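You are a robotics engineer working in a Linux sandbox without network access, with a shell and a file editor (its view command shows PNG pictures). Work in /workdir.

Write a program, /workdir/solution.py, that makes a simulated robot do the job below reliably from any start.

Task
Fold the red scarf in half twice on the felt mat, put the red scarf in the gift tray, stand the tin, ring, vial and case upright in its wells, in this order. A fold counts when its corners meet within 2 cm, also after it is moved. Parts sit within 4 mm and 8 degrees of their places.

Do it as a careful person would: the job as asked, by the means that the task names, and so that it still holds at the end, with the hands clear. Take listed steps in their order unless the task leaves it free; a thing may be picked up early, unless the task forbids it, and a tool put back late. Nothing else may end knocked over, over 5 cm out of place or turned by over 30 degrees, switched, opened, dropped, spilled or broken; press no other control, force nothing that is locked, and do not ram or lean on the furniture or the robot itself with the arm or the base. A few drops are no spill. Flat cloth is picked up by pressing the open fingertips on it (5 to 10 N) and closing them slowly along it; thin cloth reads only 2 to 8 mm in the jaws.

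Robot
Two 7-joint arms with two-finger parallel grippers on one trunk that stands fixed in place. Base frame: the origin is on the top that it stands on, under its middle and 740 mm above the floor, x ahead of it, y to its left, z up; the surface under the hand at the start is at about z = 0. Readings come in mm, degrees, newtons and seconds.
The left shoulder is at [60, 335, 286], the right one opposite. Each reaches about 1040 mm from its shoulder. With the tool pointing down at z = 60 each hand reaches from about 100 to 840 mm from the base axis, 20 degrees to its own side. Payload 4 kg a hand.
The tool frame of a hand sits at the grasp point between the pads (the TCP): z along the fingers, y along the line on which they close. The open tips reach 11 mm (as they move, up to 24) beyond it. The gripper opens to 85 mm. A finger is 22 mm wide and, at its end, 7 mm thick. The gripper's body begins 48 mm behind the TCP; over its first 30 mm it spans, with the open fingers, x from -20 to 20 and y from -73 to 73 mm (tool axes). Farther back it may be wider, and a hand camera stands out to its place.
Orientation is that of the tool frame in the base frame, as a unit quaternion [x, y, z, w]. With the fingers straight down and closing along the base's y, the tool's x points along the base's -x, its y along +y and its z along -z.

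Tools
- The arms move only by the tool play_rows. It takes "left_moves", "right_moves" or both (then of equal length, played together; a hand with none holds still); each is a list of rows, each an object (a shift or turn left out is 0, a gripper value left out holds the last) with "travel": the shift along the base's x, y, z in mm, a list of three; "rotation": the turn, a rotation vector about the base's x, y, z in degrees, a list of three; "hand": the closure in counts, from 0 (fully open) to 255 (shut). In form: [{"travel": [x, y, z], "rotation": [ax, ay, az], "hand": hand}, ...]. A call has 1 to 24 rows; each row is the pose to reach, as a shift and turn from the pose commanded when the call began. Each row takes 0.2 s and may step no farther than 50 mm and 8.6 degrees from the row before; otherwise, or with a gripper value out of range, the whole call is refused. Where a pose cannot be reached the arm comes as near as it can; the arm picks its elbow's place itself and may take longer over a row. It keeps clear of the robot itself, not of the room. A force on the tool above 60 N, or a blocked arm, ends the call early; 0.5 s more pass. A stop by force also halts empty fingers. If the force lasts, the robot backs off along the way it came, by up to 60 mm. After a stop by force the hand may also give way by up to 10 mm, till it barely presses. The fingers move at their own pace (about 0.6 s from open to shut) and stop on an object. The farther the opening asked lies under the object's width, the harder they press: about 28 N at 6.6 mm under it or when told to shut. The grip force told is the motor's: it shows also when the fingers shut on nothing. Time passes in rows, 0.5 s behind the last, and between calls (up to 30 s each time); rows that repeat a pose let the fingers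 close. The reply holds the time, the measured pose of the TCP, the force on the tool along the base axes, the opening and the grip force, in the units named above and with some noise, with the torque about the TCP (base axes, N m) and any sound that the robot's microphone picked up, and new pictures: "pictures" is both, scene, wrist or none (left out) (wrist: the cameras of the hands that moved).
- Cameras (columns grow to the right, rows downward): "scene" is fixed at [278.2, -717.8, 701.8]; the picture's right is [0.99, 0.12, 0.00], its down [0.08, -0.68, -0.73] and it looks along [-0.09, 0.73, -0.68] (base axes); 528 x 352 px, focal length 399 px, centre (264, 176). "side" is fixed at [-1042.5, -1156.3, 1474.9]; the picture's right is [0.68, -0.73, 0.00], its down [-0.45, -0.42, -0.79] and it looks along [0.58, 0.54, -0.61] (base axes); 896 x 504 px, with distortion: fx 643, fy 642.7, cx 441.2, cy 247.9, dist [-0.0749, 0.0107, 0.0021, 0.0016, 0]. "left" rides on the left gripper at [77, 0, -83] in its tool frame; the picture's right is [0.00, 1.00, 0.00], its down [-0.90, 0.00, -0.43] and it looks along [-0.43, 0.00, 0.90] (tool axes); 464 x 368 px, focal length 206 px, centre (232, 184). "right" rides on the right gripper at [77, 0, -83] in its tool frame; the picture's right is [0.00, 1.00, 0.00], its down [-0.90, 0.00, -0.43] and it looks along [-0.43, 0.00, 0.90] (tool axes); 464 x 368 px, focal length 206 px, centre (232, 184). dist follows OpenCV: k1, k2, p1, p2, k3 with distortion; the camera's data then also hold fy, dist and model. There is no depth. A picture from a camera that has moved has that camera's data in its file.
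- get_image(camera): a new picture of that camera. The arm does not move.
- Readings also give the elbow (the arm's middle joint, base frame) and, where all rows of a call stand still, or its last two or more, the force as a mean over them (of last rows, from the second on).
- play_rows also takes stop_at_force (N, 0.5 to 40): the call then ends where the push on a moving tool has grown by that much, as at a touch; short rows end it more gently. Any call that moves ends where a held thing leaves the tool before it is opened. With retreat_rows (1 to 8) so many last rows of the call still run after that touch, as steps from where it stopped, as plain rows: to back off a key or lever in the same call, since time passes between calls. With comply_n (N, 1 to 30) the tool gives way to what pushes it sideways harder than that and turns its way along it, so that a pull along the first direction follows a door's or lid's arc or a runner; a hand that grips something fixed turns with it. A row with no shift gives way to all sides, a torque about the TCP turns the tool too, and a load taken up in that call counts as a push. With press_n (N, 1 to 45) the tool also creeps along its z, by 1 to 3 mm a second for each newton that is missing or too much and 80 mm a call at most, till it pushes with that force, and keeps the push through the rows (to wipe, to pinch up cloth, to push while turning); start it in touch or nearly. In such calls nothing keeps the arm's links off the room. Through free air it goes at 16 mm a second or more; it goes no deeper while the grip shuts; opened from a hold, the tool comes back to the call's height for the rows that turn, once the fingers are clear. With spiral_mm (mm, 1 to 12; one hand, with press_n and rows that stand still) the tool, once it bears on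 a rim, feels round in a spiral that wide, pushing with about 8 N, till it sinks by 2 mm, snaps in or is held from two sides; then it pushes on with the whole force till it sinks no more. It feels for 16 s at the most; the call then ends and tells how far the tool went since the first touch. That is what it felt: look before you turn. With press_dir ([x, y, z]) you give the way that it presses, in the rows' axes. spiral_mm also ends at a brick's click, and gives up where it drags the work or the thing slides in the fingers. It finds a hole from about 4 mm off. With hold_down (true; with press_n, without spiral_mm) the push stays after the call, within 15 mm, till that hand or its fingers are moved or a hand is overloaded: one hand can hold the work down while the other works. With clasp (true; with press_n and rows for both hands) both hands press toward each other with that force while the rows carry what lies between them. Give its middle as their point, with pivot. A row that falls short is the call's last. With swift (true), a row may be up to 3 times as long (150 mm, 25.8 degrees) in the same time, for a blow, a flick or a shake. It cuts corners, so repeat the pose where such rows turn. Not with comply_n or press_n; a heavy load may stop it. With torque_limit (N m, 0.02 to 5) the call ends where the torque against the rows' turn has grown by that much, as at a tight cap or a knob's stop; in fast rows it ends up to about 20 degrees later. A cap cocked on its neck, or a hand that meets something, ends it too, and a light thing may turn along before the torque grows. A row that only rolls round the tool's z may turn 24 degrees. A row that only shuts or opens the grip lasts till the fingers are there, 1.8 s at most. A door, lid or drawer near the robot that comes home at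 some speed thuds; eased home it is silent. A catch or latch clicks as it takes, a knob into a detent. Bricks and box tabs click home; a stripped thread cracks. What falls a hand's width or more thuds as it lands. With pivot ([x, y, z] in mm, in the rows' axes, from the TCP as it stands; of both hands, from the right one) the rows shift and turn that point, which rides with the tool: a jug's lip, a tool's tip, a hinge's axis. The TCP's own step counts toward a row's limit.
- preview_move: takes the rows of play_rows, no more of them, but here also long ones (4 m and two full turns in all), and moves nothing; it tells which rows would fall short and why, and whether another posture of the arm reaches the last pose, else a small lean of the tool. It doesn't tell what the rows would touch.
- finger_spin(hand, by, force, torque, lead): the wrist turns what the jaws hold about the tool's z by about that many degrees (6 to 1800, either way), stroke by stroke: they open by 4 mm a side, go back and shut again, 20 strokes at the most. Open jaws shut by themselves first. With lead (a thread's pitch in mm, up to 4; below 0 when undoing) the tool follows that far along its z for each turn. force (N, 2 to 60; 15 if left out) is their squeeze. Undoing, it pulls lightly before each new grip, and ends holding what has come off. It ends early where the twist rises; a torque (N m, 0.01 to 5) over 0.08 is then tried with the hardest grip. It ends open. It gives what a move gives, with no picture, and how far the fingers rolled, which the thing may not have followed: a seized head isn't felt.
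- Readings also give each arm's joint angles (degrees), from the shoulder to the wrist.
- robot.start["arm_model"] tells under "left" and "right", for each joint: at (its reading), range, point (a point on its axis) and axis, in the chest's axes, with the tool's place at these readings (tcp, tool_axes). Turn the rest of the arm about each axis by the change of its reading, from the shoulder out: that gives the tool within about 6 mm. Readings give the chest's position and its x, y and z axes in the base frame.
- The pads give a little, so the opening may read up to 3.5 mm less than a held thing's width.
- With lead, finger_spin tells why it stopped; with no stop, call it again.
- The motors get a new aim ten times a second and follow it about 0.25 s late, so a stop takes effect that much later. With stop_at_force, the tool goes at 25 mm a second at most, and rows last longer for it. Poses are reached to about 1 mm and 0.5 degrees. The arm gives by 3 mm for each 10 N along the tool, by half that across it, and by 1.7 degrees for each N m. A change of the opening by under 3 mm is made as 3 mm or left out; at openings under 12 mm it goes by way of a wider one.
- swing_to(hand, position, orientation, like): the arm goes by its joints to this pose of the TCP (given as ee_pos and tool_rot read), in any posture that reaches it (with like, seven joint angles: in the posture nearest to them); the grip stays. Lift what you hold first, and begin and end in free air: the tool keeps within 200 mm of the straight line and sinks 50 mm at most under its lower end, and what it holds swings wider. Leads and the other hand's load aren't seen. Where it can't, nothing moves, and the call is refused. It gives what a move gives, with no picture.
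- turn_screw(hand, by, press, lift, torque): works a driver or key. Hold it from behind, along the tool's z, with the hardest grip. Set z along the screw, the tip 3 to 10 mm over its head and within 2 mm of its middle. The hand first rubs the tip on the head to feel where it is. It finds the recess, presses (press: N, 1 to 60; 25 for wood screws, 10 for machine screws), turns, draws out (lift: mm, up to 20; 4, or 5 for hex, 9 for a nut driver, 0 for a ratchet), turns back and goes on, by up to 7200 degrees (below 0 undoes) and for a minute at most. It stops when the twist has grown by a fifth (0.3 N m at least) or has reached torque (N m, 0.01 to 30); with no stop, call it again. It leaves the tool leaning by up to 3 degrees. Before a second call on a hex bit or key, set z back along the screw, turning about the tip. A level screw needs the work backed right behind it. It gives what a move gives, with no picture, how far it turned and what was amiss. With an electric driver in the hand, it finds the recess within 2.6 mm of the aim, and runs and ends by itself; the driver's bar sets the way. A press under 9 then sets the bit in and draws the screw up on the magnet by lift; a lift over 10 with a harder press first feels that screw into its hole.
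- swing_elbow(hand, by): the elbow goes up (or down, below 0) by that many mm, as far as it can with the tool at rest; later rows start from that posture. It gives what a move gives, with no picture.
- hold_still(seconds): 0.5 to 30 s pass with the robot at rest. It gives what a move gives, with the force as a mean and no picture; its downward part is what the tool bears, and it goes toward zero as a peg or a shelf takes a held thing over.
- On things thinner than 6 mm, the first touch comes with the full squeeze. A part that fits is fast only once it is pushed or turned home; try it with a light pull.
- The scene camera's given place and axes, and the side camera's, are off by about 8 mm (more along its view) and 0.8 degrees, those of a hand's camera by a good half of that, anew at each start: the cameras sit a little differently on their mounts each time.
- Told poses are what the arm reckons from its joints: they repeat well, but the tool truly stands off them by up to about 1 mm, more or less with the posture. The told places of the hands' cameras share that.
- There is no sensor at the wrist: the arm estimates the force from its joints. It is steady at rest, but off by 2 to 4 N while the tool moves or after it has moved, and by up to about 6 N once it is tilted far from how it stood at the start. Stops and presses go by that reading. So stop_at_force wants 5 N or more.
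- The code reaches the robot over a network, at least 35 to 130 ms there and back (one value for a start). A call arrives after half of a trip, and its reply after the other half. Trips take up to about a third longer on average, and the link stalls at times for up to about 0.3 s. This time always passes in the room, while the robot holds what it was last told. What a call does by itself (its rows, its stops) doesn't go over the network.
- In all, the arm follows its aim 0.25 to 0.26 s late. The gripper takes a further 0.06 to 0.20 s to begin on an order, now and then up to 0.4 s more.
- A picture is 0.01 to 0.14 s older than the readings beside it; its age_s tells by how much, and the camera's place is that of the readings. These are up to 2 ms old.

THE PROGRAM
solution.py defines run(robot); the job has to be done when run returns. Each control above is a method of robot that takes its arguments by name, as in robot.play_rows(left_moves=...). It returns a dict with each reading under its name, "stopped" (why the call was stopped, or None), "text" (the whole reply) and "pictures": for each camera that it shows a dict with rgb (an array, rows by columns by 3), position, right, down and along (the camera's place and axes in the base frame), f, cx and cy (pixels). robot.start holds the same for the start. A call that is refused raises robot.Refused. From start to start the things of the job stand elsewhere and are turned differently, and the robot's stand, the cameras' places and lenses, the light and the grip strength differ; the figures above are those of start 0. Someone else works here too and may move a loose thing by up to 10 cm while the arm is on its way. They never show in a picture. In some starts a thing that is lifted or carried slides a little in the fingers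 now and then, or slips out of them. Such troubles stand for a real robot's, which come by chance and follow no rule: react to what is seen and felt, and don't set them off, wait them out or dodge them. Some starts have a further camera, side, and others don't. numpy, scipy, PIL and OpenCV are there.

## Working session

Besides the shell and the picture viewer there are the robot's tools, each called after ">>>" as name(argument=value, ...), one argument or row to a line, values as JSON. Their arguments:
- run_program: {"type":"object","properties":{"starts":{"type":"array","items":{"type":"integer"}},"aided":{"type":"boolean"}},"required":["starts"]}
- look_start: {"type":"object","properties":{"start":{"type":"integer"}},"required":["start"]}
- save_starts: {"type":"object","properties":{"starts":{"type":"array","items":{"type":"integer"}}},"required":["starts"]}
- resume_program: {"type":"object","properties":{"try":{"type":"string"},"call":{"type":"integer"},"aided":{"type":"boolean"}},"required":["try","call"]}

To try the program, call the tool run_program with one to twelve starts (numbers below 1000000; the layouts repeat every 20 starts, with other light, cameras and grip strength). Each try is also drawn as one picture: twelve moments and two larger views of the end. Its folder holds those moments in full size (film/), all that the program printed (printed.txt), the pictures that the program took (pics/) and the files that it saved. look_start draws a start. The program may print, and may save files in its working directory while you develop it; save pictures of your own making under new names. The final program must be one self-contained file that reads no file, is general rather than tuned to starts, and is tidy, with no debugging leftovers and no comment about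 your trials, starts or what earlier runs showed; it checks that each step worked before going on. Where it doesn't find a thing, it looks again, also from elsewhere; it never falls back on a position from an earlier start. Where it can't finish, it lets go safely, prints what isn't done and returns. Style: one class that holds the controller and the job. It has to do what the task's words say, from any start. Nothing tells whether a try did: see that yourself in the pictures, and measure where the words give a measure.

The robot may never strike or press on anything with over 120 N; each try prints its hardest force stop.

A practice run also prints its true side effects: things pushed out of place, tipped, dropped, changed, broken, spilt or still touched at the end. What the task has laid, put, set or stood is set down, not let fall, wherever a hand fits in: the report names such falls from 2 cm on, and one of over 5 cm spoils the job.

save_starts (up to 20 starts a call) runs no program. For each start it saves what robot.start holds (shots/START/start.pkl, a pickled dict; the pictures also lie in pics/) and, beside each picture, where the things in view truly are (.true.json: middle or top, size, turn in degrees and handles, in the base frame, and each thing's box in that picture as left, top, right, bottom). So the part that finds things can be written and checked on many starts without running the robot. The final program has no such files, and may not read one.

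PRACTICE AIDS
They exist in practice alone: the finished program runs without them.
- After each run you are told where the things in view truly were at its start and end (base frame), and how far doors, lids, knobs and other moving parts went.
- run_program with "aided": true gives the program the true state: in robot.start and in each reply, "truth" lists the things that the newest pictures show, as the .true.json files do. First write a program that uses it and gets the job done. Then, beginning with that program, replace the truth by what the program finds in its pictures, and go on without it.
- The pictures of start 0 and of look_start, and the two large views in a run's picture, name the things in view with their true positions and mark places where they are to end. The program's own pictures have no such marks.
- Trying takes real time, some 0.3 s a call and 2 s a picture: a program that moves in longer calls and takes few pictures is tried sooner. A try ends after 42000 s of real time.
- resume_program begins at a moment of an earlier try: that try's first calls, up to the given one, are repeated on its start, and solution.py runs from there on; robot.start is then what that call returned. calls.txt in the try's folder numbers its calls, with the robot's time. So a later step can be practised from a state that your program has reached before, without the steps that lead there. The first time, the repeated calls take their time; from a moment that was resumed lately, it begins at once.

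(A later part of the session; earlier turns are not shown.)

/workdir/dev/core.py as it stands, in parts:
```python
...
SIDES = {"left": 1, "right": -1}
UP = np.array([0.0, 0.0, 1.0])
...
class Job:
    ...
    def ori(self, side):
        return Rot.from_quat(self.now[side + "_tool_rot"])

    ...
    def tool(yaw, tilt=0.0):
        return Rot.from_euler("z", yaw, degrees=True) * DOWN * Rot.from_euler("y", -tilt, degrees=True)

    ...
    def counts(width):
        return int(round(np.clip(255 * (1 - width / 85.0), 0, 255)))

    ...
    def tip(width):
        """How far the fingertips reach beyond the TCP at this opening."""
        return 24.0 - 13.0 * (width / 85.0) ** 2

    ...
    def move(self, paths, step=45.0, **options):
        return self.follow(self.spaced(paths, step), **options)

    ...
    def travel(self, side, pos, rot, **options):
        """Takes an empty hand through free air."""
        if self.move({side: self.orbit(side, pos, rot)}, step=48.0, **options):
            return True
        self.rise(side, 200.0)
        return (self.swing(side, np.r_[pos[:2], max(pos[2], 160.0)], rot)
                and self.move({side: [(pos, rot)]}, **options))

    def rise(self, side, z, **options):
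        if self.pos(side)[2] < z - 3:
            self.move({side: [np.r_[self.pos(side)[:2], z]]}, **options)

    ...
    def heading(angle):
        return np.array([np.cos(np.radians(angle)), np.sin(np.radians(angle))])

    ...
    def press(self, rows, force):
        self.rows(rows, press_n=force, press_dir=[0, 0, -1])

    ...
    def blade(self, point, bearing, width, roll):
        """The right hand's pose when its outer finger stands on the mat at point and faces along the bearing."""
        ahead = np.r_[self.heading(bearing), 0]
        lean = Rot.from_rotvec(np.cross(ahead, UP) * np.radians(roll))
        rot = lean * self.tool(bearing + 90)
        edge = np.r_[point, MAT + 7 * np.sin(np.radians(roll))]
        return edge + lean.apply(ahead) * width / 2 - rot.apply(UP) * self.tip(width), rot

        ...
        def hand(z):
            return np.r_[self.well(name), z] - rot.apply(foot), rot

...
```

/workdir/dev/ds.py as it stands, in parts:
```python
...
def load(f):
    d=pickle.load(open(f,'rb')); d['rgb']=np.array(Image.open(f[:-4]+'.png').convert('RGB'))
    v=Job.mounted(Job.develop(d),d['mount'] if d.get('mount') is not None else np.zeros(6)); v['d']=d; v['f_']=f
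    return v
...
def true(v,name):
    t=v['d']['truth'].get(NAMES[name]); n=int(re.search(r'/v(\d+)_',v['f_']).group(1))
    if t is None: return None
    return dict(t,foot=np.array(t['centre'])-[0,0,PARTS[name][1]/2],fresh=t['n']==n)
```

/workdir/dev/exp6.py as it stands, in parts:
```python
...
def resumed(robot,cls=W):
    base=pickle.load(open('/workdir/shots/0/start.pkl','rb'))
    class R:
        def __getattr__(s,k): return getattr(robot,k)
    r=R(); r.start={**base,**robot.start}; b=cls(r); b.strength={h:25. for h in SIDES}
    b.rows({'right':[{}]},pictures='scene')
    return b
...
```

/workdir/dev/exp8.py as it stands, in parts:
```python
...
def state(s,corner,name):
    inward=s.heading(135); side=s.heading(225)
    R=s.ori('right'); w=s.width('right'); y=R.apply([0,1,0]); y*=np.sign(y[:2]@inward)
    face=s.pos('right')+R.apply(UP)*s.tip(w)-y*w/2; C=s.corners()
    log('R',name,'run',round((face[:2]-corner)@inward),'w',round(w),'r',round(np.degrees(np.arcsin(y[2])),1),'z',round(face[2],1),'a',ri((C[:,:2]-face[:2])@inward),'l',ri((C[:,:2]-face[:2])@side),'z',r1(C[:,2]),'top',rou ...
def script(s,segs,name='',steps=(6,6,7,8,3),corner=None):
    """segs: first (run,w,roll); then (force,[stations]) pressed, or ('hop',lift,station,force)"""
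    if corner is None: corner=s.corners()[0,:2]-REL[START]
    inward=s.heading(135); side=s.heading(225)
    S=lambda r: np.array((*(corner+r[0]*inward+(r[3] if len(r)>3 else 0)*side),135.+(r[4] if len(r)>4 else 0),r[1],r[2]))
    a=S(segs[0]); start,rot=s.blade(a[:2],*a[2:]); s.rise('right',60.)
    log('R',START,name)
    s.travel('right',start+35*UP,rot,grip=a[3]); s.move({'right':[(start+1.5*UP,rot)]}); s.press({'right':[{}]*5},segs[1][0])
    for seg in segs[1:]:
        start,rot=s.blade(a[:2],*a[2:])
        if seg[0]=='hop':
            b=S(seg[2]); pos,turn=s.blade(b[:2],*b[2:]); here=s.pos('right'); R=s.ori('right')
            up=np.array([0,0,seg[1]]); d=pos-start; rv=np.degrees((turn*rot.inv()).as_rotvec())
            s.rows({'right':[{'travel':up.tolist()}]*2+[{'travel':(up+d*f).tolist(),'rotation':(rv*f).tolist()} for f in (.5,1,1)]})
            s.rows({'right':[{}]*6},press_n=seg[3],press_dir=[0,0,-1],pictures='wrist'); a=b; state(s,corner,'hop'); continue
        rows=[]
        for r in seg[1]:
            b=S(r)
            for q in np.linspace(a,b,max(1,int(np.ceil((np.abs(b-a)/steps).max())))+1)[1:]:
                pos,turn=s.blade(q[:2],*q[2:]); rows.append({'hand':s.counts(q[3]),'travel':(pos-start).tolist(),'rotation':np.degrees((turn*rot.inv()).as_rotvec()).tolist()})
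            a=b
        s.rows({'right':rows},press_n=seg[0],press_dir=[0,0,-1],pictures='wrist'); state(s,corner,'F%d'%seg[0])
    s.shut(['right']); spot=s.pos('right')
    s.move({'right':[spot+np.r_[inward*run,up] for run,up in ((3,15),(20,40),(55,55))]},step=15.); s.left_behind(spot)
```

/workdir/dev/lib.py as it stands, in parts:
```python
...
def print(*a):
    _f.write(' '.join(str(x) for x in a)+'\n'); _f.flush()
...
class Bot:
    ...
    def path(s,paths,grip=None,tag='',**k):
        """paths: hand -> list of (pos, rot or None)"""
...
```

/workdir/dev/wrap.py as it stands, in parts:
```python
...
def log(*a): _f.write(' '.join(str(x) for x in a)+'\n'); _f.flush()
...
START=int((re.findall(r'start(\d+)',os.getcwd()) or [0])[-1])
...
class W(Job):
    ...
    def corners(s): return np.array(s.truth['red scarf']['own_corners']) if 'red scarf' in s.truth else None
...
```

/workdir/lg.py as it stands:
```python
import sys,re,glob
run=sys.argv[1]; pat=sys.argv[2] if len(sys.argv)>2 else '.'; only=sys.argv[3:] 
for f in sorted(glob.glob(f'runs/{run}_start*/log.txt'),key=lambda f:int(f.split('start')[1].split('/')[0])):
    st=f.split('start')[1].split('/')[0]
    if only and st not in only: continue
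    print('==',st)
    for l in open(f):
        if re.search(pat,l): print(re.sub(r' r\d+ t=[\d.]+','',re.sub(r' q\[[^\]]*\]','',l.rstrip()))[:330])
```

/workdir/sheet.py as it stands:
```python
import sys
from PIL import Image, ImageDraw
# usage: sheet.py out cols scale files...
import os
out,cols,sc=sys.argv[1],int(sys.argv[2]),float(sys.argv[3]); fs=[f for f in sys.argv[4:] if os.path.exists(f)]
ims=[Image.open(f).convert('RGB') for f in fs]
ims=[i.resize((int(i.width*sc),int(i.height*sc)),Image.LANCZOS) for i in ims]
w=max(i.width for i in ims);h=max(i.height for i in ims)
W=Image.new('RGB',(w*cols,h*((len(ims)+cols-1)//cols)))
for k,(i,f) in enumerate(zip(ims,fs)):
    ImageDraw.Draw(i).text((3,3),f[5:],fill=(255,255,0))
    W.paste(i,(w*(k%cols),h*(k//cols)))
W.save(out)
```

```bash
cd /workdir; ls runs/124_start560/*.png runs/122_start51/*.png; python3 sheet.py /tmp/s.png 5 0.8 $(ls runs/124_start560/v*script_right.png) $(ls runs/122_start51/v*script_right.png)
```

```text
runs/122_start51/film.png
runs/122_start51/v001_resumed_scene.png
runs/122_start51/v005_script_right.png
runs/122_start51/v006_script_right.png
runs/122_start51/v007_script_right.png
runs/122_start51/v008_script_right.png
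runs/122_start51/v009_script_right.png
runs/122_start51/v013_left_behind_right.png
runs/124_start560/film.png
runs/124_start560/v001_resumed_scene.png
runs/124_start560/v005_script_right.png
runs/124_start560/v006_script_right.png
runs/124_start560/v007_script_right.png
runs/124_start560/v008_script_right.png
runs/124_start560/v009_script_right.png
runs/124_start560/v014_left_behind_right.png
```

View /tmp/s.png

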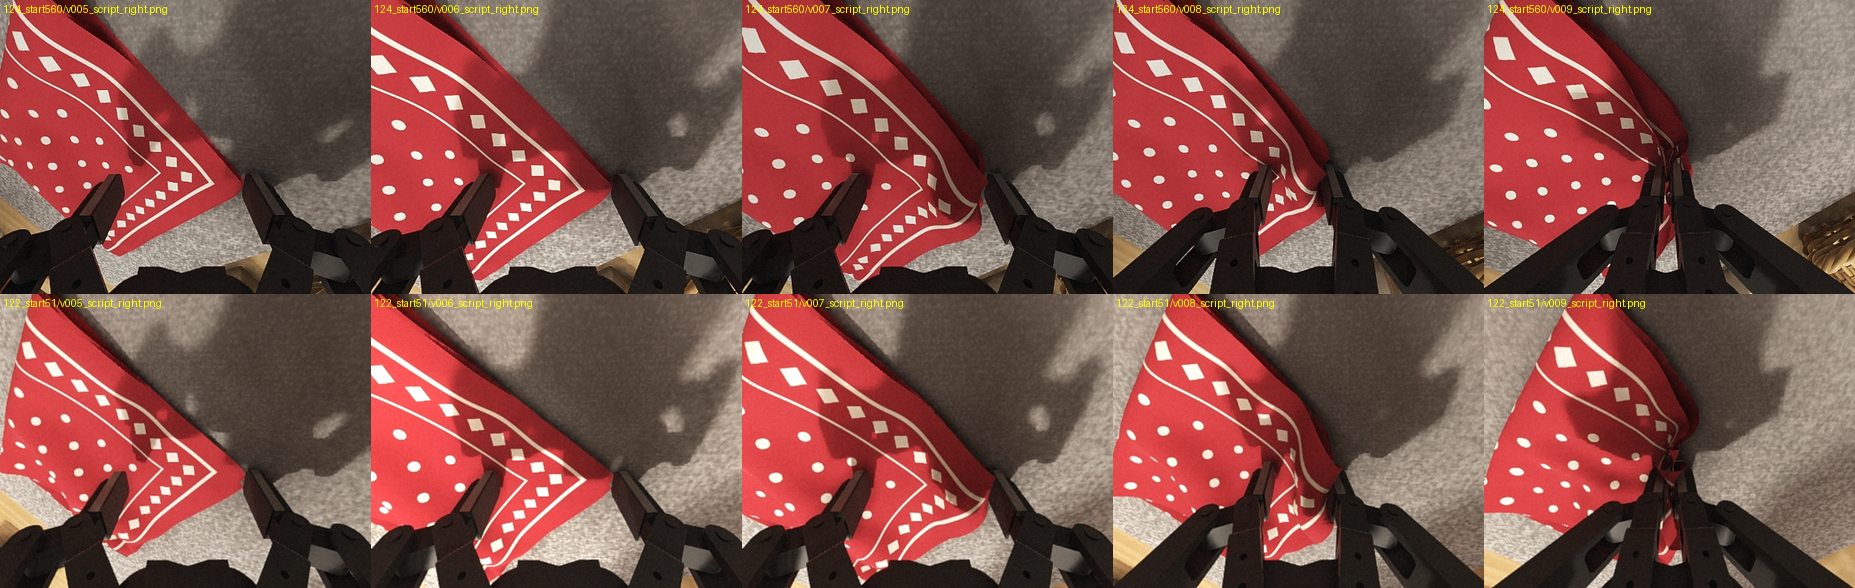

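```bash
cd /workdir; python3 - <<'E'
import re
s=open('dev/exp8.py').read()
s=s.replace("""        rows=[]
        for r in seg[1]:""","""        if seg[0]=='hover':
            z0=s.pos('right')[2]; b=S(seg[2]); pos,turn=s.blade(b[:2],*b[2:]); d=pos-start
            s.rows({'right':[{'travel':[0,0,0.3*seg[4]+seg[1]]}]*2}); e=z0+seg[1]-s.pos('right')[2]
            s.rows({'right':[{'travel':[0,0,e]}]+[{'travel':(d*f+[0,0,e]).tolist()} for f in (0,.5,1)]},pictures='wrist'); state(s,corner,'hover e%.1f h%.1f'%(e,s.pos('right')[2]-z0))
            s.rows({'right':[{}]*6},press_n=seg[3],press_dir=[0,0,-1],pictures='wrist'); a=b; state(s,corner,'down'); continue
        rows=[]
        for r in seg[1]:""")
open('dev/exp8.py','w').write(s)
E
cat > solution.py <<'E'
import sys; sys.path.insert(0,'/workdir/dev')
from exp8 import *
def run(robot):
    h=(1.5,2.3)[RUN%2]
    C=[(-6,85,9),(7,[(12,85,9)]),('hover',h,(15,85,9),18,7),(18,[(40,85,9)]),(14,[(70,38,9)]),(12,[(76,32,8),(96,12,0),(102,6,0)])]
    script(resumed(robot),C,'C%s'%h)
E
```

```text
(no output)
```

>>> resume_program(
  try="055_start560",
  call=52,
  aided=true,
)

```text
start 560: the program ran to its end; ended at 146 s after 16 calls; force stops 0; side effects: neckerchief is still touched; picture: runs/125_start560/film.png
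truly, at the start (base frame, mm): red scarf middle [400.0, 353.0, 3.0], its own corners [[220.0, 533.0, 3.0], [220.0, 173.0, 3.0], [580.0, 173.0, 3.0], [580.0, 533.0, 3.0]], 100% lying open; felt mat top [460.0, 373.0, 3.0], turned 90.0 degrees; gift tray top [292.0, -38.0, 4.0], turned 90.0 degrees; hair pin tin middle [81.0, -224.0, 13.0], turned -163.0 degrees; wooden scarf ring middle [187.0, -309.0, 13.0], turned 4.0 degrees; glitter vial middle [101.0, -143.0, 21.0], turned -26.0 degrees; brooch case middle [392.0, -306.0, 15.0], turned -133.0 degrees; small wicker basket middle [504.0, -79.0, 20.0], turned -91.0 degrees; gift tray middle [292.0, -78.0, 15.0], turned -90.0 degrees; bare hair stick middle [232.0, -447.0, 22.0], turned -90.0 degrees
truly, at the end (base frame, mm): red scarf middle [354.0, 261.0, 28.0], its own corners [[354.0, 258.0, 56.0], [410.0, 204.0, 4.0], [353.0, 257.0, 54.0], [354.0, 258.0, 54.0]], 21% lying open; felt mat top [460.0, 373.0, 3.0], turned 90.0 degrees; gift tray top [292.0, -38.0, 4.0], turned 90.0 degrees; hair pin tin middle [81.0, -224.0, 13.0], turned -163.0 degrees; wooden scarf ring middle [187.0, -309.0, 13.0], turned 4.0 degrees; glitter vial middle [101.0, -143.0, 21.0], turned -26.0 degrees; brooch case middle [392.0, -306.0, 15.0], turned -133.0 degrees; small wicker basket middle [504.0, -79.0, 20.0], turned -91.0 degrees; gift tray middle [292.0, -78.0, 15.0], turned -90.0 degrees; folded teal t-shirt middle [345.0, 768.0, 31.0], turned -89.0 degrees; folded teal t-shirt middle [355.0, 772.0, 10.0], turned -91.0 degrees
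```

>>> resume_program(
  try="055_start560",
  call=52,
  aided=true,
)

```text
start 560: the program ran to its end; ended at 139 s after 14 calls; force stops 0; side effects: neckerchief is still touched; picture: runs/126_start560/film.png
truly, at the start (base frame, mm): red scarf middle [400.0, 353.0, 3.0], its own corners [[220.0, 533.0, 3.0], [220.0, 173.0, 3.0], [580.0, 173.0, 3.0], [580.0, 533.0, 3.0]], 100% lying open; felt mat top [460.0, 373.0, 3.0], turned 90.0 degrees; gift tray top [292.0, -38.0, 4.0], turned 90.0 degrees; hair pin tin middle [81.0, -224.0, 13.0], turned -163.0 degrees; wooden scarf ring middle [187.0, -309.0, 13.0], turned 4.0 degrees; glitter vial middle [101.0, -143.0, 21.0], turned -26.0 degrees; brooch case middle [392.0, -306.0, 15.0], turned -133.0 degrees; small wicker basket middle [504.0, -79.0, 20.0], turned -91.0 degrees; gift tray middle [292.0, -78.0, 15.0], turned -90.0 degrees; bare hair stick middle [232.0, -447.0, 22.0], turned -90.0 degrees
truly, at the end (base frame, mm): red scarf middle [355.0, 261.0, 27.0], its own corners [[354.0, 258.0, 55.0], [415.0, 202.0, 3.0], [353.0, 257.0, 54.0], [354.0, 258.0, 55.0]], 21% lying open; felt mat top [460.0, 373.0, 3.0], turned 90.0 degrees; gift tray top [292.0, -38.0, 4.0], turned 90.0 degrees; hair pin tin middle [81.0, -224.0, 13.0], turned -163.0 degrees; wooden scarf ring middle [187.0, -309.0, 13.0], turned 4.0 degrees; glitter vial middle [101.0, -143.0, 21.0], turned -26.0 degrees; brooch case middle [392.0, -306.0, 15.0], turned -133.0 degrees; small wicker basket middle [504.0, -79.0, 20.0], turned -91.0 degrees; gift tray middle [292.0, -78.0, 15.0], turned -90.0 degrees; folded teal t-shirt middle [345.0, 768.0, 31.0], turned -89.0 degrees; folded teal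 t-shirt middle [355.0, 772.0, 10.0], turned -91.0 degrees
```

```bash
cd /workdir; for r in 125 126; do python3 lg.py $r '^R'; done; python3 - <<'E'
import json,glob
for f in sorted(glob.glob('shots/0/pics/*scene*.true.json')):
    for x in json.load(open(f)) if isinstance(json.load(open(f)),list) else json.load(open(f))['things']:
        if 'mat' in x['name'] or 'scarf' in x['name']: print(x)
E
```

```text
== 560
R 560 C2.3
R F7 run 7 w 86 r 8.3 z 3.6 a [0,0,0,0] l [0,-2,2,-1] z [5.0,3.0,4.0,4.0] top 26
R hover e1.5 h1.2 run 15 w 85 r 9.3 z 4.0 a [1,-1,1,0] l [0,-3,1,-1] z [5.0,3.0,3.0,3.0] top 26
R down run 10 w 87 r 7.6 z 1.5 a [5,5,5,5] l [0,-3,0,-2] z [5.0,3.0,3.0,3.0] top 26
R F18 run 27 w 86 r 6.8 z 3.8 a [0,-1,0,-1] l [1,-2,1,-1] z [5.0,3.0,3.0,3.0] top 28
R F14 run 57 w 42 r 7.6 z 5.4 a [1,-1,2,1] l [0,-3,0,-2] z [6.0,3.0,4.0,4.0] top 41
R F12 run 97 w 8 r -0.0 z 4.8 a [2,-3,2,2] l [0,-2,1,0] z [7.0,3.0,5.0,5.0] top 42
R lifted 1 w2.4 [[-14,14],[42,-40],[-15,13],[-14,14]] z [56,4,54,54] max 94 top 91 op 0.21
== 560
R 560 C1.5
R F7 run 6 w 86 r 8.0 z 3.6 a [0,0,0,1] l [1,-2,2,0] z [5.0,3.0,3.0,4.0] top 26
R hover e0.8 h0.8 run 14 w 85 r 8.6 z 3.9 a [0,0,0,0] l [1,-2,3,0] z [5.0,3.0,3.0,3.0] top 26
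R down run 9 w 87 r 7.3 z 1.7 a [5,4,5,4] l [1,-2,3,1] z [5.0,3.0,3.0,3.0] top 26
R F18 run 28 w 86 r 6.7 z 3.8 a [1,-1,1,1] l [1,-2,2,0] z [5.0,3.0,4.0,4.0] top 29
R F14 run 60 w 40 r 7.7 z 5.2 a [2,-1,5,3] l [0,-2,2,0] z [8.0,3.0,5.0,7.0] top 43
R F12 run 101 w 2 r -0.2 z 5.1 a [0,-18,1,0] l [0,-1,2,0] z [8.0,3.0,7.0,8.0] top 43
R lifted 1 w2.4 [[-15,14],[46,-42],[-16,13],[-15,14]] z [55,3,54,55] max 98 top 88 op 0.21
{'name': 'red scarf', 'centre': [400.0, 353.0, 3.0], 'corners': [[220.0, 533.0, 3.0], [220.0, 173.0, 3.0], [580.0, 173.0, 3.0], [580.0, 533.0, 3.0]], 'top_z': 3.0, 'own_corners': [[220.0, 533.0, 3.0], [220.0, 173.0, 3.0], [580.0, 173.0, 3.0], [580.0, 533.0, 3.0]], 'lies_open': 1.0, 'box': [273, 78, 403, 149]}
{'name': 'felt mat', 'top': [460.0, 373.0, 3.0], 'size': [580.0, 540.0], 'yaw': 90.0}
{'name': 'wooden scarf ring', 'centre': [187.0, -309.0, 13.0], 'size': [32.0, 32.0, 26.0], 'yaw': 4.0, 'tilt': 0, 'foot_top_z': [0.0, 26.0], 'box': [230, 280, 247, 301]}
```

```bash
cd /workdir; python3 sheet.py /tmp/s.png 4 1.0 runs/12[456]_start560/v*left_behind_right.png runs/118_start49/v*left_behind_right.png $(ls runs/125_start560/v*script_right.png | tail -3) runs/122_start51/v*left_behind_right.png
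```

```text
(no output)
```

View /tmp/s.png

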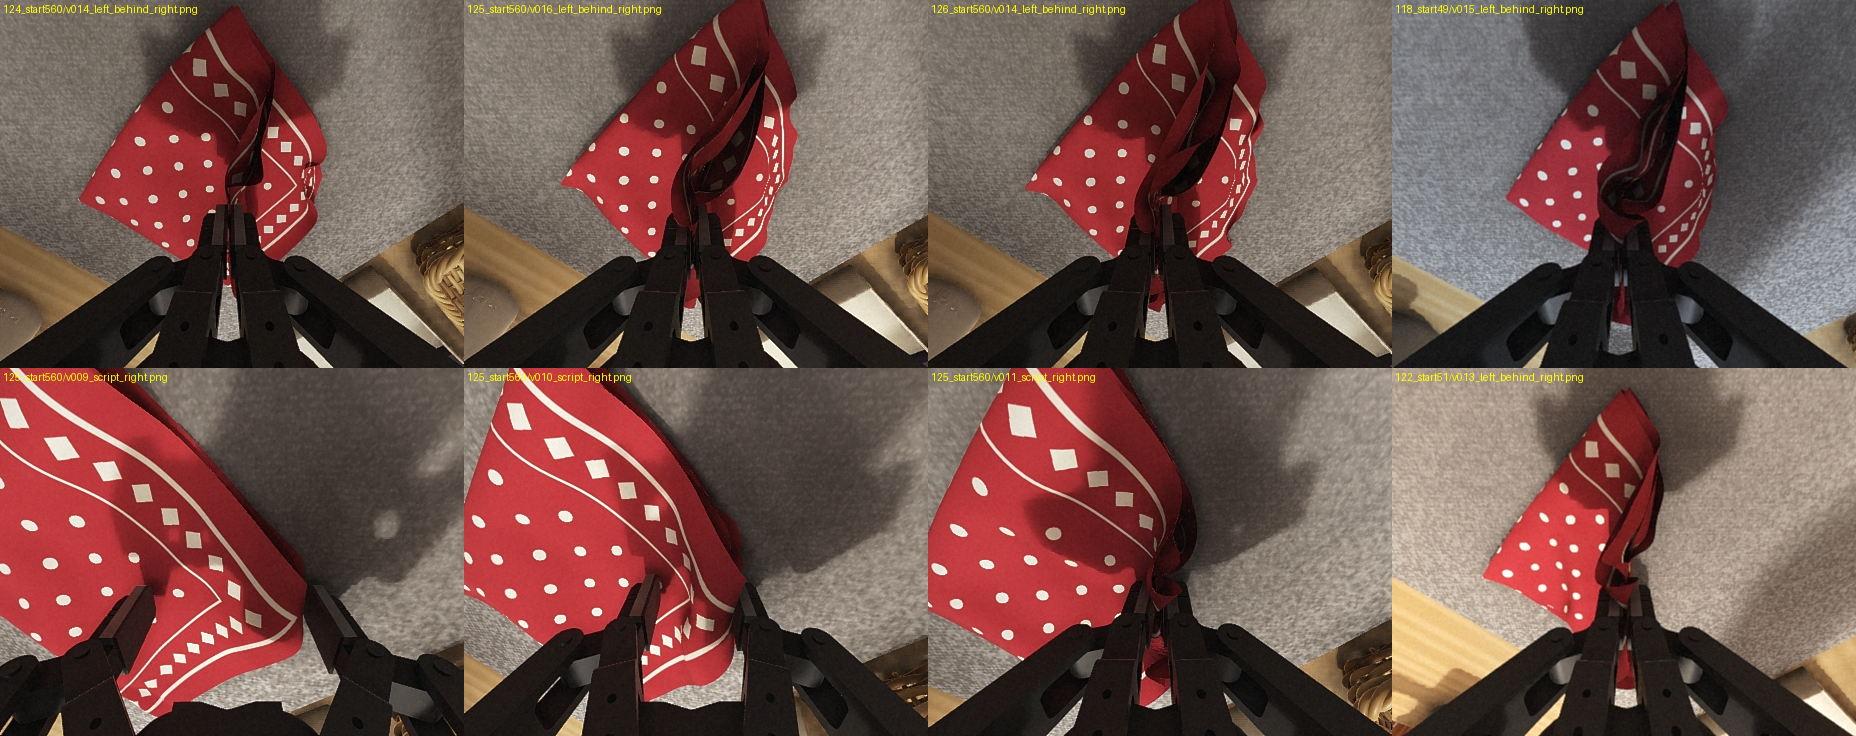

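```bash
cd /workdir
cat > dev/exp9.py <<'E'
from wrap import *
RUN=int(re.findall(r'/(\d+)_start',os.getcwd())[-1])
class L(W):
    def pose(s,c,run,w,roll,dz=0.,lat=0.,b=45.,outer=False,tilt=0.):
        p=c+run*s.heading(45)+lat*s.heading(135)
        if outer: p=p-(w+14-7)*s.heading(b)
        pos,rot=s.blade(p,b,w,roll)
        if outer and roll<0: pos=pos+UP*(w+14)*np.sin(np.radians(-roll))
        return pos+dz*UP,rot
    def go(s,c,a,pts,force=None,step=6.,**k):
        start,rot=s.pose(c,*a,**k); rows=[]; a=np.array(list(a)+[0]*(5-len(a)),float)
        for b in pts:
            b=np.array(list(b)+[0]*(5-len(b)),float)
            for q in np.linspace(a,b,max(1,int(np.ceil((np.abs(b-a)/(step,8,3,step,step)).max())))+1)[1:]:
                pos,turn=s.pose(c,*q,**k); rows.append({'hand':s.counts(q[1]),'travel':(pos-start).tolist(),'rotation':np.degrees((turn*rot.inv()).as_rotvec()).tolist()})
            a=b
        if force: s.press({'right':rows},force)
        else: s.rows({'right':rows})
    def land(s,c,a,force,**k):
        start,rot=s.pose(c,*a,**k)
        s.move({'right':[(np.r_[s.pos('right')[:2],start[2]+35],s.ori('right')),(start+35*UP,rot),(start+1.5*UP,rot)]},grip=a[1]); s.press({'right':[{}]*5},force)
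    def peek(s):
        s.rows({'right':[{}]},pictures='wrist'); return s.corners()[1],s.truth['red scarf']['top_z']
    def lab(s,V,order):
        s.strength={h:25. for h in SIDES}; home=s.corners()[1,:2].copy(); s.rise('left',300.)
        s.travel('right',np.r_[home,120.],s.tool(135)); tip,top0=s.peek()
        for v in order:
            c=tip[:2]; V[v](s,c); tip,top=s.peek()
            log('R',v,'before',round(top0),'top',round(top),'moved',round((tip[:2]-c)@s.heading(45)),'z',round(tip[2]))
            a=(9,64,7); c=tip[:2]; s.land(c,a,9.)
            d=home-c; s.go(c,a,[(9+d@s.heading(45)-10,64,7,0,d@s.heading(135))],9.,step=12.)
            s.move({'right':[s.pos('right')+30*UP]}); tip,top0=s.peek()
def plain(w,roll,F,step=6.,**k):
    def f(s,c): s.land(c,(-8,w,roll),F,**k); s.go(c,(-8,w,roll),[(45+0.4*F,w,roll)],F,step,**k)
    return f
def bump(w,roll,h=6.,**k):
    def f(s,c):
        s.land(c,(-8,w,roll),6.,**k); s.go(c,(-8,w,roll),[(8,w,roll),(18,w,roll,h),(28,w,roll)],None,6.,**k); s.go(c,(28,w,roll),[(48,w,roll)],8.,**k)
    return f
def clamp(w,roll,F):
    def f(s,c): s.land(c,(12,w,roll),F); s.go(c,(12,w,roll),[(60,w,roll)],F)
    return f
E
cat > solution.py <<'E'
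import sys; sys.path.insert(0,'/workdir/dev')
from exp9 import *
V={'std':plain(64,8,12),'wide20':plain(85,6,20),'wide8':plain(85,4.5,8),'fast':plain(64,8,12,25.),'bump':bump(85,4.5),'outer':plain(0,-4,8,outer=True),'obump':bump(0,-4,outer=True),'clamp':clamp(64,8,15)}
def run(robot):
    k=START//20; names=list(V); L(robot).lab(V,[names[(k+i*(1,3,5)[k%3])%8] for i in range(8)])
E
```

```text
(no output)
```

>>> run_program(
  starts=[0,20,40,60,80,100,120,140],
  aided=true,
)

```text
start 0: the program ran to its end; ended at 119 s after 78 calls; force stops 1, the hardest at 60 N; side effects: neckerchief is still touched; picture: runs/127_start0/film.png
truly, at the start (base frame, mm): red scarf middle [400.0, 353.0, 3.0], its own corners [[220.0, 533.0, 3.0], [220.0, 173.0, 3.0], [580.0, 173.0, 3.0], [580.0, 533.0, 3.0]], 100% lying open; felt mat top [460.0, 373.0, 3.0], turned 90.0 degrees; gift tray top [292.0, -37.0, 4.0], turned 90.0 degrees; hair pin tin middle [81.0, -224.0, 13.0], turned -163.0 degrees; wooden scarf ring middle [187.0, -309.0, 13.0], turned 4.0 degrees; glitter vial middle [101.0, -143.0, 21.0], turned -26.0 degrees; brooch case middle [392.0, -306.0, 15.0], turned -133.0 degrees; small wicker basket middle [504.0, -78.0, 20.0], turned -91.0 degrees; gift tray middle [292.0, -77.0, 15.0], turned -90.0 degrees; bare hair stick middle [232.0, -446.0, 22.0], turned -90.0 degrees
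truly, at the end (base frame, mm): red scarf middle [274.0, 232.0, 10.0], its own corners [[102.0, 353.0, 0.0], [265.0, 214.0, 3.0], [415.0, 84.0, 3.0], [387.0, 362.0, 3.0]], 47% lying open; felt mat top [460.0, 373.0, 3.0], turned 90.0 degrees; gift tray top [292.0, -37.0, 4.0], turned 90.0 degrees; hair pin tin middle [81.0, -224.0, 13.0], turned -163.0 degrees; wooden scarf ring middle [187.0, -309.0, 13.0], turned 4.0 degrees; glitter vial middle [101.0, -143.0, 21.0], turned -26.0 degrees; brooch case middle [392.0, -306.0, 15.0], turned -133.0 degrees; gift tray middle [292.0, -77.0, 15.0], turned -90.0 degrees; small wicker basket middle [504.0, -78.0, 20.0], turned -91.0 degrees

start 20: the program ran to its end; ended at 107 s after 79 calls; force stops 0; side effects: neckerchief is still touched; picture: runs/127_start20/film.png
truly, at the start (base frame, mm): red scarf middle [400.0, 353.0, 3.0], its own corners [[220.0, 533.0, 3.0], [220.0, 173.0, 3.0], [580.0, 173.0, 3.0], [580.0, 533.0, 3.0]], 100% lying open; felt mat top [460.0, 373.0, 3.0], turned 90.0 degrees; gift tray top [292.0, -38.0, 4.0], turned 90.0 degrees; hair pin tin middle [81.0, -224.0, 13.0], turned -163.0 degrees; wooden scarf ring middle [187.0, -309.0, 13.0], turned 4.0 degrees; glitter vial middle [101.0, -143.0, 21.0], turned -26.0 degrees; brooch case middle [392.0, -306.0, 15.0], turned -133.0 degrees; small wicker basket middle [504.0, -79.0, 20.0], turned -91.0 degrees; gift tray middle [292.0, -78.0, 15.0], turned -90.0 degrees; hair stick pattern card middle [619.0, -645.0, 133.0], turned -90.0 degrees; bare hair stick middle [232.0, -447.0, 22.0], turned -90.0 degrees; bare hair stick middle [232.0, -485.0, 22.0], turned -90.0 degrees
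truly, at the end (base frame, mm): red scarf middle [287.0, 245.0, 7.0], its own corners [[99.0, 405.0, 0.0], [218.0, 171.0, 4.0], [460.0, 73.0, 3.0], [451.0, 416.0, 3.0]], 81% lying open; felt mat top [460.0, 373.0, 3.0], turned 90.0 degrees; gift tray top [287.0, -40.0, 4.0], turned 91.0 degrees; hair pin tin middle [81.0, -224.0, 13.0], turned -163.0 degrees; wooden scarf ring middle [187.0, -309.0, 13.0], turned 4.0 degrees; glitter vial middle [101.0, -143.0, 21.0], turned -26.0 degrees; brooch case middle [392.0, -306.0, 15.0], turned -133.0 degrees; gift tray middle [288.0, -80.0, 15.0], turned -89.0 degrees; small wicker basket middle [504.0, -79.0, 20.0], turned -91.0 degrees

start 40: the program ran to its end; ended at 112 s after 78 calls; force stops 1, the hardest at 60 N; side effects: none; picture: runs/127_start40/film.png
truly, at the start (base frame, mm): red scarf middle [400.0, 353.0, 3.0], its own corners [[220.0, 533.0, 3.0], [220.0, 173.0, 3.0], [580.0, 173.0, 3.0], [580.0, 533.0, 3.0]], 100% lying open; felt mat top [460.0, 373.0, 3.0], turned 90.0 degrees; gift tray top [292.0, -37.0, 4.0], turned 90.0 degrees; hair pin tin middle [81.0, -224.0, 13.0], turned -163.0 degrees; wooden scarf ring middle [187.0, -309.0, 13.0], turned 4.0 degrees; glitter vial middle [101.0, -143.0, 21.0], turned -26.0 degrees; brooch case middle [392.0, -306.0, 15.0], turned -133.0 degrees; small wicker basket middle [504.0, -78.0, 20.0], turned -91.0 degrees; gift tray middle [292.0, -77.0, 15.0], turned -90.0 degrees
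truly, at the end (base frame, mm): red scarf middle [312.0, 263.0, 9.0], its own corners [[137.0, 409.0, 0.0], [272.0, 222.0, 3.0], [460.0, 74.0, 3.0], [458.0, 432.0, 3.0]], 68% lying open; felt mat top [460.0, 373.0, 3.0], turned 90.0 degrees; gift tray top [292.0, -37.0, 4.0], turned 90.0 degrees; hair pin tin middle [81.0, -224.0, 13.0], turned -163.0 degrees; wooden scarf ring middle [187.0, -309.0, 13.0], turned 4.0 degrees; glitter vial middle [101.0, -143.0, 21.0], turned -26.0 degrees; brooch case middle [392.0, -306.0, 15.0], turned -133.0 degrees; gift tray middle [292.0, -77.0, 15.0], turned -90.0 degrees; small wicker basket middle [504.0, -78.0, 20.0], turned -91.0 degrees

start 60: the program ran to its end; ended at 119 s after 77 calls; force stops 0; side effects: neckerchief is still touched; picture: runs/127_start60/film.png
truly, at the start (base frame, mm): red scarf middle [400.0, 353.0, 3.0], its own corners [[220.0, 533.0, 3.0], [220.0, 173.0, 3.0], [580.0, 173.0, 3.0], [580.0, 533.0, 3.0]], 100% lying open; felt mat top [460.0, 373.0, 3.0], turned 90.0 degrees; gift tray top [292.0, -38.0, 4.0], turned 90.0 degrees; hair pin tin middle [81.0, -224.0, 13.0], turned -163.0 degrees; wooden scarf ring middle [187.0, -309.0, 13.0], turned 4.0 degrees; glitter vial middle [101.0, -143.0, 21.0], turned -26.0 degrees; brooch case middle [392.0, -306.0, 15.0], turned -133.0 degrees; small wicker basket middle [504.0, -79.0, 20.0], turned -91.0 degrees; gift tray middle [292.0, -78.0, 15.0], turned -90.0 degrees; hair stick pattern card middle [619.0, -645.0, 133.0], turned -90.0 degrees; bare hair stick middle [232.0, -447.0, 22.0], turned -90.0 degrees; bare hair stick middle [232.0, -485.0, 22.0], turned -90.0 degrees; stick rest middle [210.0, -485.0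, 11.0], turned -90.0 degrees
truly, at the end (base frame, mm): red scarf middle [253.0, 210.0, 10.0], its own corners [[109.0, 371.0, 5.0], [229.0, 179.0, 5.0], [426.0, 82.0, 3.0], [371.0, 340.0, 3.0]], 52% lying open; felt mat top [460.0, 373.0, 3.0], turned 90.0 degrees; gift tray top [292.0, -38.0, 4.0], turned 90.0 degrees; hair pin tin middle [81.0, -224.0, 13.0], turned -163.0 degrees; wooden scarf ring middle [187.0, -309.0, 13.0], turned 4.0 degrees; glitter vial middle [101.0, -143.0, 21.0], turned -26.0 degrees; brooch case middle [392.0, -306.0, 15.0], turned -133.0 degrees; gift tray middle [292.0, -78.0, 15.0], turned -90.0 degrees; small wicker basket middle [504.0, -79.0, 20.0], turned -91.0 degrees

start 80: the program ran to its end; ended at 116 s after 77 calls; force stops 0; side effects: none; picture: runs/127_start80/film.png
truly, at the start (base frame, mm): red scarf middle [400.0, 353.0, 3.0], its own corners [[220.0, 533.0, 3.0], [220.0, 173.0, 3.0], [580.0, 173.0, 3.0], [580.0, 533.0, 3.0]], 100% lying open; felt mat top [460.0, 373.0, 3.0], turned 90.0 degrees; gift tray top [292.0, -37.0, 4.0], turned 90.0 degrees; hair pin tin middle [81.0, -224.0, 13.0], turned -163.0 degrees; wooden scarf ring middle [187.0, -309.0, 13.0], turned 4.0 degrees; glitter vial middle [101.0, -143.0, 21.0], turned -26.0 degrees; brooch case middle [392.0, -306.0, 15.0], turned -133.0 degrees; small wicker basket middle [504.0, -78.0, 20.0], turned -91.0 degrees; gift tray middle [292.0, -77.0, 15.0], turned -90.0 degrees; bare hair stick middle [232.0, -446.0, 22.0], turned -90.0 degrees
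truly, at the end (base frame, mm): red scarf middle [231.0, 191.0, 12.0], its own corners [[110.0, 354.0, 0.0], [223.0, 180.0, 13.0], [396.0, 97.0, 4.0], [343.0, 311.0, 3.0]], 45% lying open; felt mat top [460.0, 373.0, 3.0], turned 90.0 degrees; gift tray top [292.0, -37.0, 4.0], turned 90.0 degrees; hair pin tin middle [81.0, -224.0, 13.0], turned -163.0 degrees; wooden scarf ring middle [187.0, -309.0, 13.0], turned 4.0 degrees; glitter vial middle [101.0, -143.0, 21.0], turned -26.0 degrees; brooch case middle [392.0, -306.0, 15.0], turned -133.0 degrees; gift tray middle [292.0, -77.0, 15.0], turned -90.0 degrees; small wicker basket middle [504.0, -78.0, 20.0], turned -91.0 degrees

start 100: the program ran to its end; ended at 110 s after 78 calls; force stops 0; side effects: neckerchief is still touched; picture: runs/127_start100/film.png
truly, at the start (base frame, mm): red scarf middle [400.0, 353.0, 3.0], its own corners [[220.0, 533.0, 3.0], [220.0, 173.0, 3.0], [580.0, 173.0, 3.0], [580.0, 533.0, 3.0]], 100% lying open; felt mat top [460.0, 373.0, 3.0], turned 90.0 degrees; gift tray top [292.0, -37.0, 4.0], turned 90.0 degrees; hair pin tin middle [81.0, -224.0, 13.0], turned -163.0 degrees; wooden scarf ring middle [187.0, -309.0, 13.0], turned 4.0 degrees; glitter vial middle [101.0, -143.0, 21.0], turned -26.0 degrees; brooch case middle [392.0, -306.0, 15.0], turned -133.0 degrees; small wicker basket middle [504.0, -78.0, 20.0], turned -91.0 degrees; gift tray middle [292.0, -77.0, 15.0], turned -90.0 degrees
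truly, at the end (base frame, mm): red scarf middle [266.0, 217.0, 7.0], its own corners [[107.0, 382.0, 0.0], [220.0, 172.0, 16.0], [433.0, 89.0, 4.0], [421.0, 368.0, 3.0]], 65% lying open; felt mat top [460.0, 373.0, 3.0], turned 90.0 degrees; gift tray top [292.0, -37.0, 4.0], turned 90.0 degrees; hair pin tin middle [81.0, -224.0, 13.0], turned -163.0 degrees; wooden scarf ring middle [187.0, -309.0, 13.0], turned 4.0 degrees; glitter vial middle [101.0, -143.0, 21.0], turned -26.0 degrees; brooch case middle [392.0, -306.0, 15.0], turned -133.0 degrees; gift tray middle [292.0, -77.0, 15.0], turned -90.0 degrees; small wicker basket middle [504.0, -78.0, 20.0], turned -91.0 degrees

start 120: the program ran to its end; ended at 109 s after 78 calls; force stops 0; side effects: neckerchief is still touched; picture: runs/127_start120/film.png
truly, at the start (base frame, mm): red scarf middle [400.0, 353.0, 3.0], its own corners [[220.0, 533.0, 3.0], [220.0, 173.0, 3.0], [580.0, 173.0, 3.0], [580.0, 533.0, 3.0]], 100% lying open; felt mat top [460.0, 373.0, 3.0], turned 90.0 degrees; gift tray top [292.0, -37.0, 4.0], turned 90.0 degrees; hair pin tin middle [81.0, -224.0, 13.0], turned -163.0 degrees; wooden scarf ring middle [187.0, -309.0, 13.0], turned 4.0 degrees; glitter vial middle [101.0, -143.0, 21.0], turned -26.0 degrees; brooch case middle [392.0, -306.0, 15.0], turned -133.0 degrees; small wicker basket middle [504.0, -78.0, 20.0], turned -91.0 degrees; gift tray middle [292.0, -77.0, 15.0], turned -90.0 degrees; bare hair stick middle [232.0, -446.0, 22.0], turned -90.0 degrees
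truly, at the end (base frame, mm): red scarf middle [284.0, 241.0, 8.0], its own corners [[92.0, 399.0, 0.0], [224.0, 177.0, 10.0], [454.0, 77.0, 3.0], [446.0, 404.0, 3.0]], 76% lying open; felt mat top [460.0, 373.0, 3.0], turned 90.0 degrees; gift tray top [292.0, -37.0, 4.0], turned 90.0 degrees; hair pin tin middle [81.0, -224.0, 13.0], turned -163.0 degrees; wooden scarf ring middle [187.0, -309.0, 13.0], turned 4.0 degrees; glitter vial middle [101.0, -143.0, 21.0], turned -26.0 degrees; brooch case middle [392.0, -306.0, 15.0], turned -133.0 degrees; gift tray middle [292.0, -77.0, 15.0], turned -90.0 degrees; small wicker basket middle [504.0, -78.0, 20.0], turned -91.0 degrees

start 140: the program ran to its end; ended at 109 s after 77 calls; force stops 1, the hardest at 65 N; side effects: none; picture: runs/127_start140/film.png
truly, at the start (base frame, mm): red scarf middle [400.0, 353.0, 3.0], its own corners [[220.0, 533.0, 3.0], [220.0, 173.0, 3.0], [580.0, 173.0, 3.0], [580.0, 533.0, 3.0]], 100% lying open; felt mat top [460.0, 373.0, 3.0], turned 90.0 degrees; gift tray top [292.0, -37.0, 4.0], turned 90.0 degrees; hair pin tin middle [81.0, -224.0, 13.0], turned -163.0 degrees; wooden scarf ring middle [187.0, -309.0, 13.0], turned 4.0 degrees; glitter vial middle [101.0, -143.0, 21.0], turned -26.0 degrees; brooch case middle [392.0, -306.0, 15.0], turned -133.0 degrees; small wicker basket middle [504.0, -78.0, 20.0], turned -91.0 degrees; gift tray middle [292.0, -77.0, 15.0], turned -90.0 degrees; bare hair stick middle [232.0, -446.0, 22.0], turned -90.0 degrees
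truly, at the end (base frame, mm): red scarf middle [262.0, 218.0, 11.0], its own corners [[113.0, 377.0, 0.0], [243.0, 199.0, 8.0], [434.0, 80.0, 11.0], [368.0, 353.0, 3.0]], 50% lying open; felt mat top [460.0, 373.0, 3.0], turned 90.0 degrees; gift tray top [292.0, -37.0, 4.0], turned 90.0 degrees; hair pin tin middle [81.0, -224.0, 13.0], turned -163.0 degrees; wooden scarf ring middle [187.0, -309.0, 13.0], turned 4.0 degrees; glitter vial middle [101.0, -143.0, 21.0], turned -26.0 degrees; brooch case middle [392.0, -306.0, 15.0], turned -133.0 degrees; gift tray middle [292.0, -77.0, 15.0], turned -90.0 degrees; small wicker basket middle [504.0, -78.0, 20.0], turned -91.0 degrees
```

```bash
cd /workdir; cat > lab.py <<'E'
import sys,glob,re,collections
D=collections.defaultdict(list)
for f in sorted(glob.glob(f'runs/{sys.argv[1]}_start*/log.txt')):
    for i,l in enumerate([l for l in open(f) if l.startswith('R ') and 'before' in l]):
        t=l.split(); D[t[1]].append(f"{i}:{t[3]}>{t[5]}/m{t[7]}z{t[9]}")
for k in sorted(D): print(k.ljust(8),' '.join(D[k]))
E
python3 lab.py 127
```

```text
bump     4:25>42/m45z3 3:27>45/m40z3 6:25>33/m45z12 7:44>45/m49z14 1:3>3/m0z3 2:25>29/m27z3 1:14>27/m45z3 0:3>20/m35z3
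clamp    7:45>45/m59z5 2:11>31/m72z3 1:12>22/m45z3 0:3>22/m45z3 2:3>23/m45z3 1:3>26/m42z3 4:34>30/m68z4 1:11>28/m43z3
fast     3:30>45/m49z3 6:43>44/m50z17 5:25>31/m46z15 4:25>31/m47z5 6:43>41/m46z7 5:39>27/m44z3 0:3>18/m44z3 5:34>32/m53z21
obump    6:39>42/m40z3 5:33>47/m56z13 0:3>13/m33z3 5:41>42/m52z9 7:38>37/m47z5 4:21>32/m26z3 3:24>26/m47z4 6:31>32/m59z10
outer    5:33>45/m52z3 0:3>3/m0z3 7:26>37/m46z7 2:19>26/m49z4 4:22>27/m47z8 7:25>32/m54z7 2:26>26/m45z3 3:21>30/m45z7
std      0:3>3/m45z3 7:43>42/m48z16 2:15>29/m46z3 3:25>32/m47z7 5:27>31/m46z8 6:31>24/m46z3 5:31>38/m62z11 4:25>23/m54z17
wide20   1:3>3/m44z3 4:33>43/m47z14 3:29>31/m45z3 6:39>46/m48z15 0:3>3/m0z3 3:24>28/m45z3 6:40>47/m47z5 7:53>66/m57z9
wide8    2:5>27/m43z3 1:3>3/m45z3 4:22>31/m45z9 1:17>25/m46z9 3:20>22/m46z3 0:3>3/m45z3 7:46>49/m49z5 2:17>25/m47z6
```

```bash
cd /workdir
for s in 0 40 140; do echo == $s; grep -n -iE 'stopp|force above|60 N|blocked' runs/127_start$s/log.txt | cut -c1-330 | head -3; done; sed -n 1,9p runs/127_start140/log.txt | sed 's/ q\[[^]]*\]//' | cut -c1-260;  sed -n 1,9p runs/127_start80/log.txt | sed 's/ q\[[^]]*\]//' | cut -c1-260
```

```text
== 0
20:[18 land ] r5 t=30.9 r[278.8,226.6,27.1] F[1,0,0] w64.4 g0 q[72,51,2,83,3,38,-118] S[[191,499,3],[233,184,3],[551,140,3],[551,500,3]] top4 op1.0 stops so far: 1, the hardest at 60 N stopped in row 3 (right hand): the force on the tool passed its limit at 60 N (the readings are from after the stop); the commanded pose is now t
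21:[19 land ] r6 t=32.5 r[277.7,225.6,24.6] F[0,-5,10] w69.2 g4 q[72,51,2,82,3,39,-117] S[[191,498,3],[232,183,3],[551,140,3],[551,500,3]] top3 op1.0 stops so far: 1, the hardest at 60 N
22:[20 go ] r5 t=33.9 r[248.5,197.6,18.7] F[3,2,3] w66.4 g0 q[74,48,3,92,3,32,-120] S[[172,480,0],[212,164,3],[530,120,3],[532,480,3]] top5 op0.98 stops so far: 1, the hardest at 60 N
== 40
41:[37 land ] r6 t=55.4 r[282.5,230.3,27.3] F[0,0,0] w67.6 g0 q[74,52,8,82,-3,39,-113] S[[169,478,3],[240,193,4],[532,123,3],[529,483,3]] top22 op0.94 stops so far: 1, the hardest at 60 N stopped in row 3 (right hand): the force on the tool passed its limit at 60 N (the readings are from after the stop); the commanded pose is no
42:[38 land ] r6 t=57.0 r[282.2,230.7,26.6] F[0,-2,10] w66.8 g3 q[74,52,7,81,-4,40,-113] stops so far: 1, the hardest at 60 N
43:[39 go ] r5 t=58.4 r[249.1,196.6,19.6] F[0,0,4] w66.0 g0 q[77,48,8,92,-4,32,-115] S[[151,458,0],[217,170,5],[515,107,3],[511,467,3]] top21 op0.94 stops so far: 1, the hardest at 60 N
== 140
9:[8 land ] r5 t=15.8 r[279.6,234.6,26.1] F[1,-1,1] w67.5 g0 q[73,52,4,79,0,41,-116] S[[220,533,3],[240,199,3],[580,173,3],[580,533,3]] top16 op1.0 stops so far: 1, the hardest at 65 N stopped in row 3 (right hand): the force on the tool passed its limit at 65 N (the readings are from after the stop); the commanded pose is now t
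[1 lab ] r6 t=5.4 r[323.0,103.6,157.2] F[0,-1,0] w85.2 g0 S[[220,533,3],[220,173,3],[580,173,3],[580,533,3]] top3 op1.0 tin[81,-224,13]y-163t0 ring[187,-309,13]y4t0 vial[101,-143,21]y-26t0 case[392,-306,15]y-133t0 tray[292,-77,15]y-90t0
[2 lab ] r2 t=7.3 r[220.0,173.1,120.2] F[0,1,0] w85.2 g0
[3 peek ] r1 t=8.1 r[220.0,172.6,120.2] F[0,1,0] w85.2 g0
[4 land ] r3 t=9.9 r[249.5,202.5,27.0] F[0,0,0] w64.5 g0
[5 land ] r5 t=11.4 r[249.0,202.2,24.6] F[0,-5,15] w66.3 g6
[6 go ] r8 t=13.6 r[280.2,237.5,25.4] F[-7,-5,15] w66.3 g6 S[[220,533,3],[249,207,3],[580,173,3],[580,533,3]] top22 op1.0
[7 peek ] r3 t=14.3 r[280.2,237.5,25.4] F[-7,-4,15] w66.3 g6
R clamp before 3 top 22 moved 45 z 3
[8 land ] r5 t=15.8 r[279.6,234.6,26.1] F[1,-1,1] w67.5 g0 S[[220,533,3],[240,199,3],[580,173,3],[580,533,3]] top16 op1.0 stops so far: 1, the hardest at 65 N stopped in row 3 (right hand): the force on the tool passed its limit at 65 N (the readings are from 
[1 lab ] r6 t=5.4 r[309.6,119.3,147.2] F[0,-1,0] w85.3 g0 S[[220,533,3],[220,173,3],[580,173,3],[580,533,3]] top3 op1.0 tin[81,-224,13]y-163t0 ring[187,-309,13]y4t0 vial[101,-143,21]y-26t0 case[392,-306,15]y-133t0 tray[292,-77,15]y-90t0
[2 lab ] r2 t=7.2 r[219.8,173.5,120.2] F[0,-1,1] w85.3 g0
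[3 peek ] r1 t=8.1 r[219.6,173.3,120.2] F[0,0,1] w85.3 g0
[4 land ] r2 t=9.8 r[244.7,196.6,19.9] F[1,1,1] w85.3 g0
[5 land ] r2 t=11.4 r[244.4,196.3,16.5] F[1,-2,6] w85.3 g1
[6 go ] r6 t=13.4 r[268.6,221.8,17.5] F[-3,-2,6] w85.5 g0 S[[220,533,3],[229,185,3],[580,173,3],[580,533,3]] top8 op1.0
[7 go ] r4 t=14.9 r[282.1,236.1,17.1] F[-4,-2,8] w85.5 g1 S[[220,533,3],[243,199,3],[580,173,3],[580,533,3]] top20 op1.0
[8 peek ] r3 t=15.7 r[282.1,236.1,17.1] F[-5,-2,8] w85.5 g1
R bump before 3 top 20 moved 35 z 3
```

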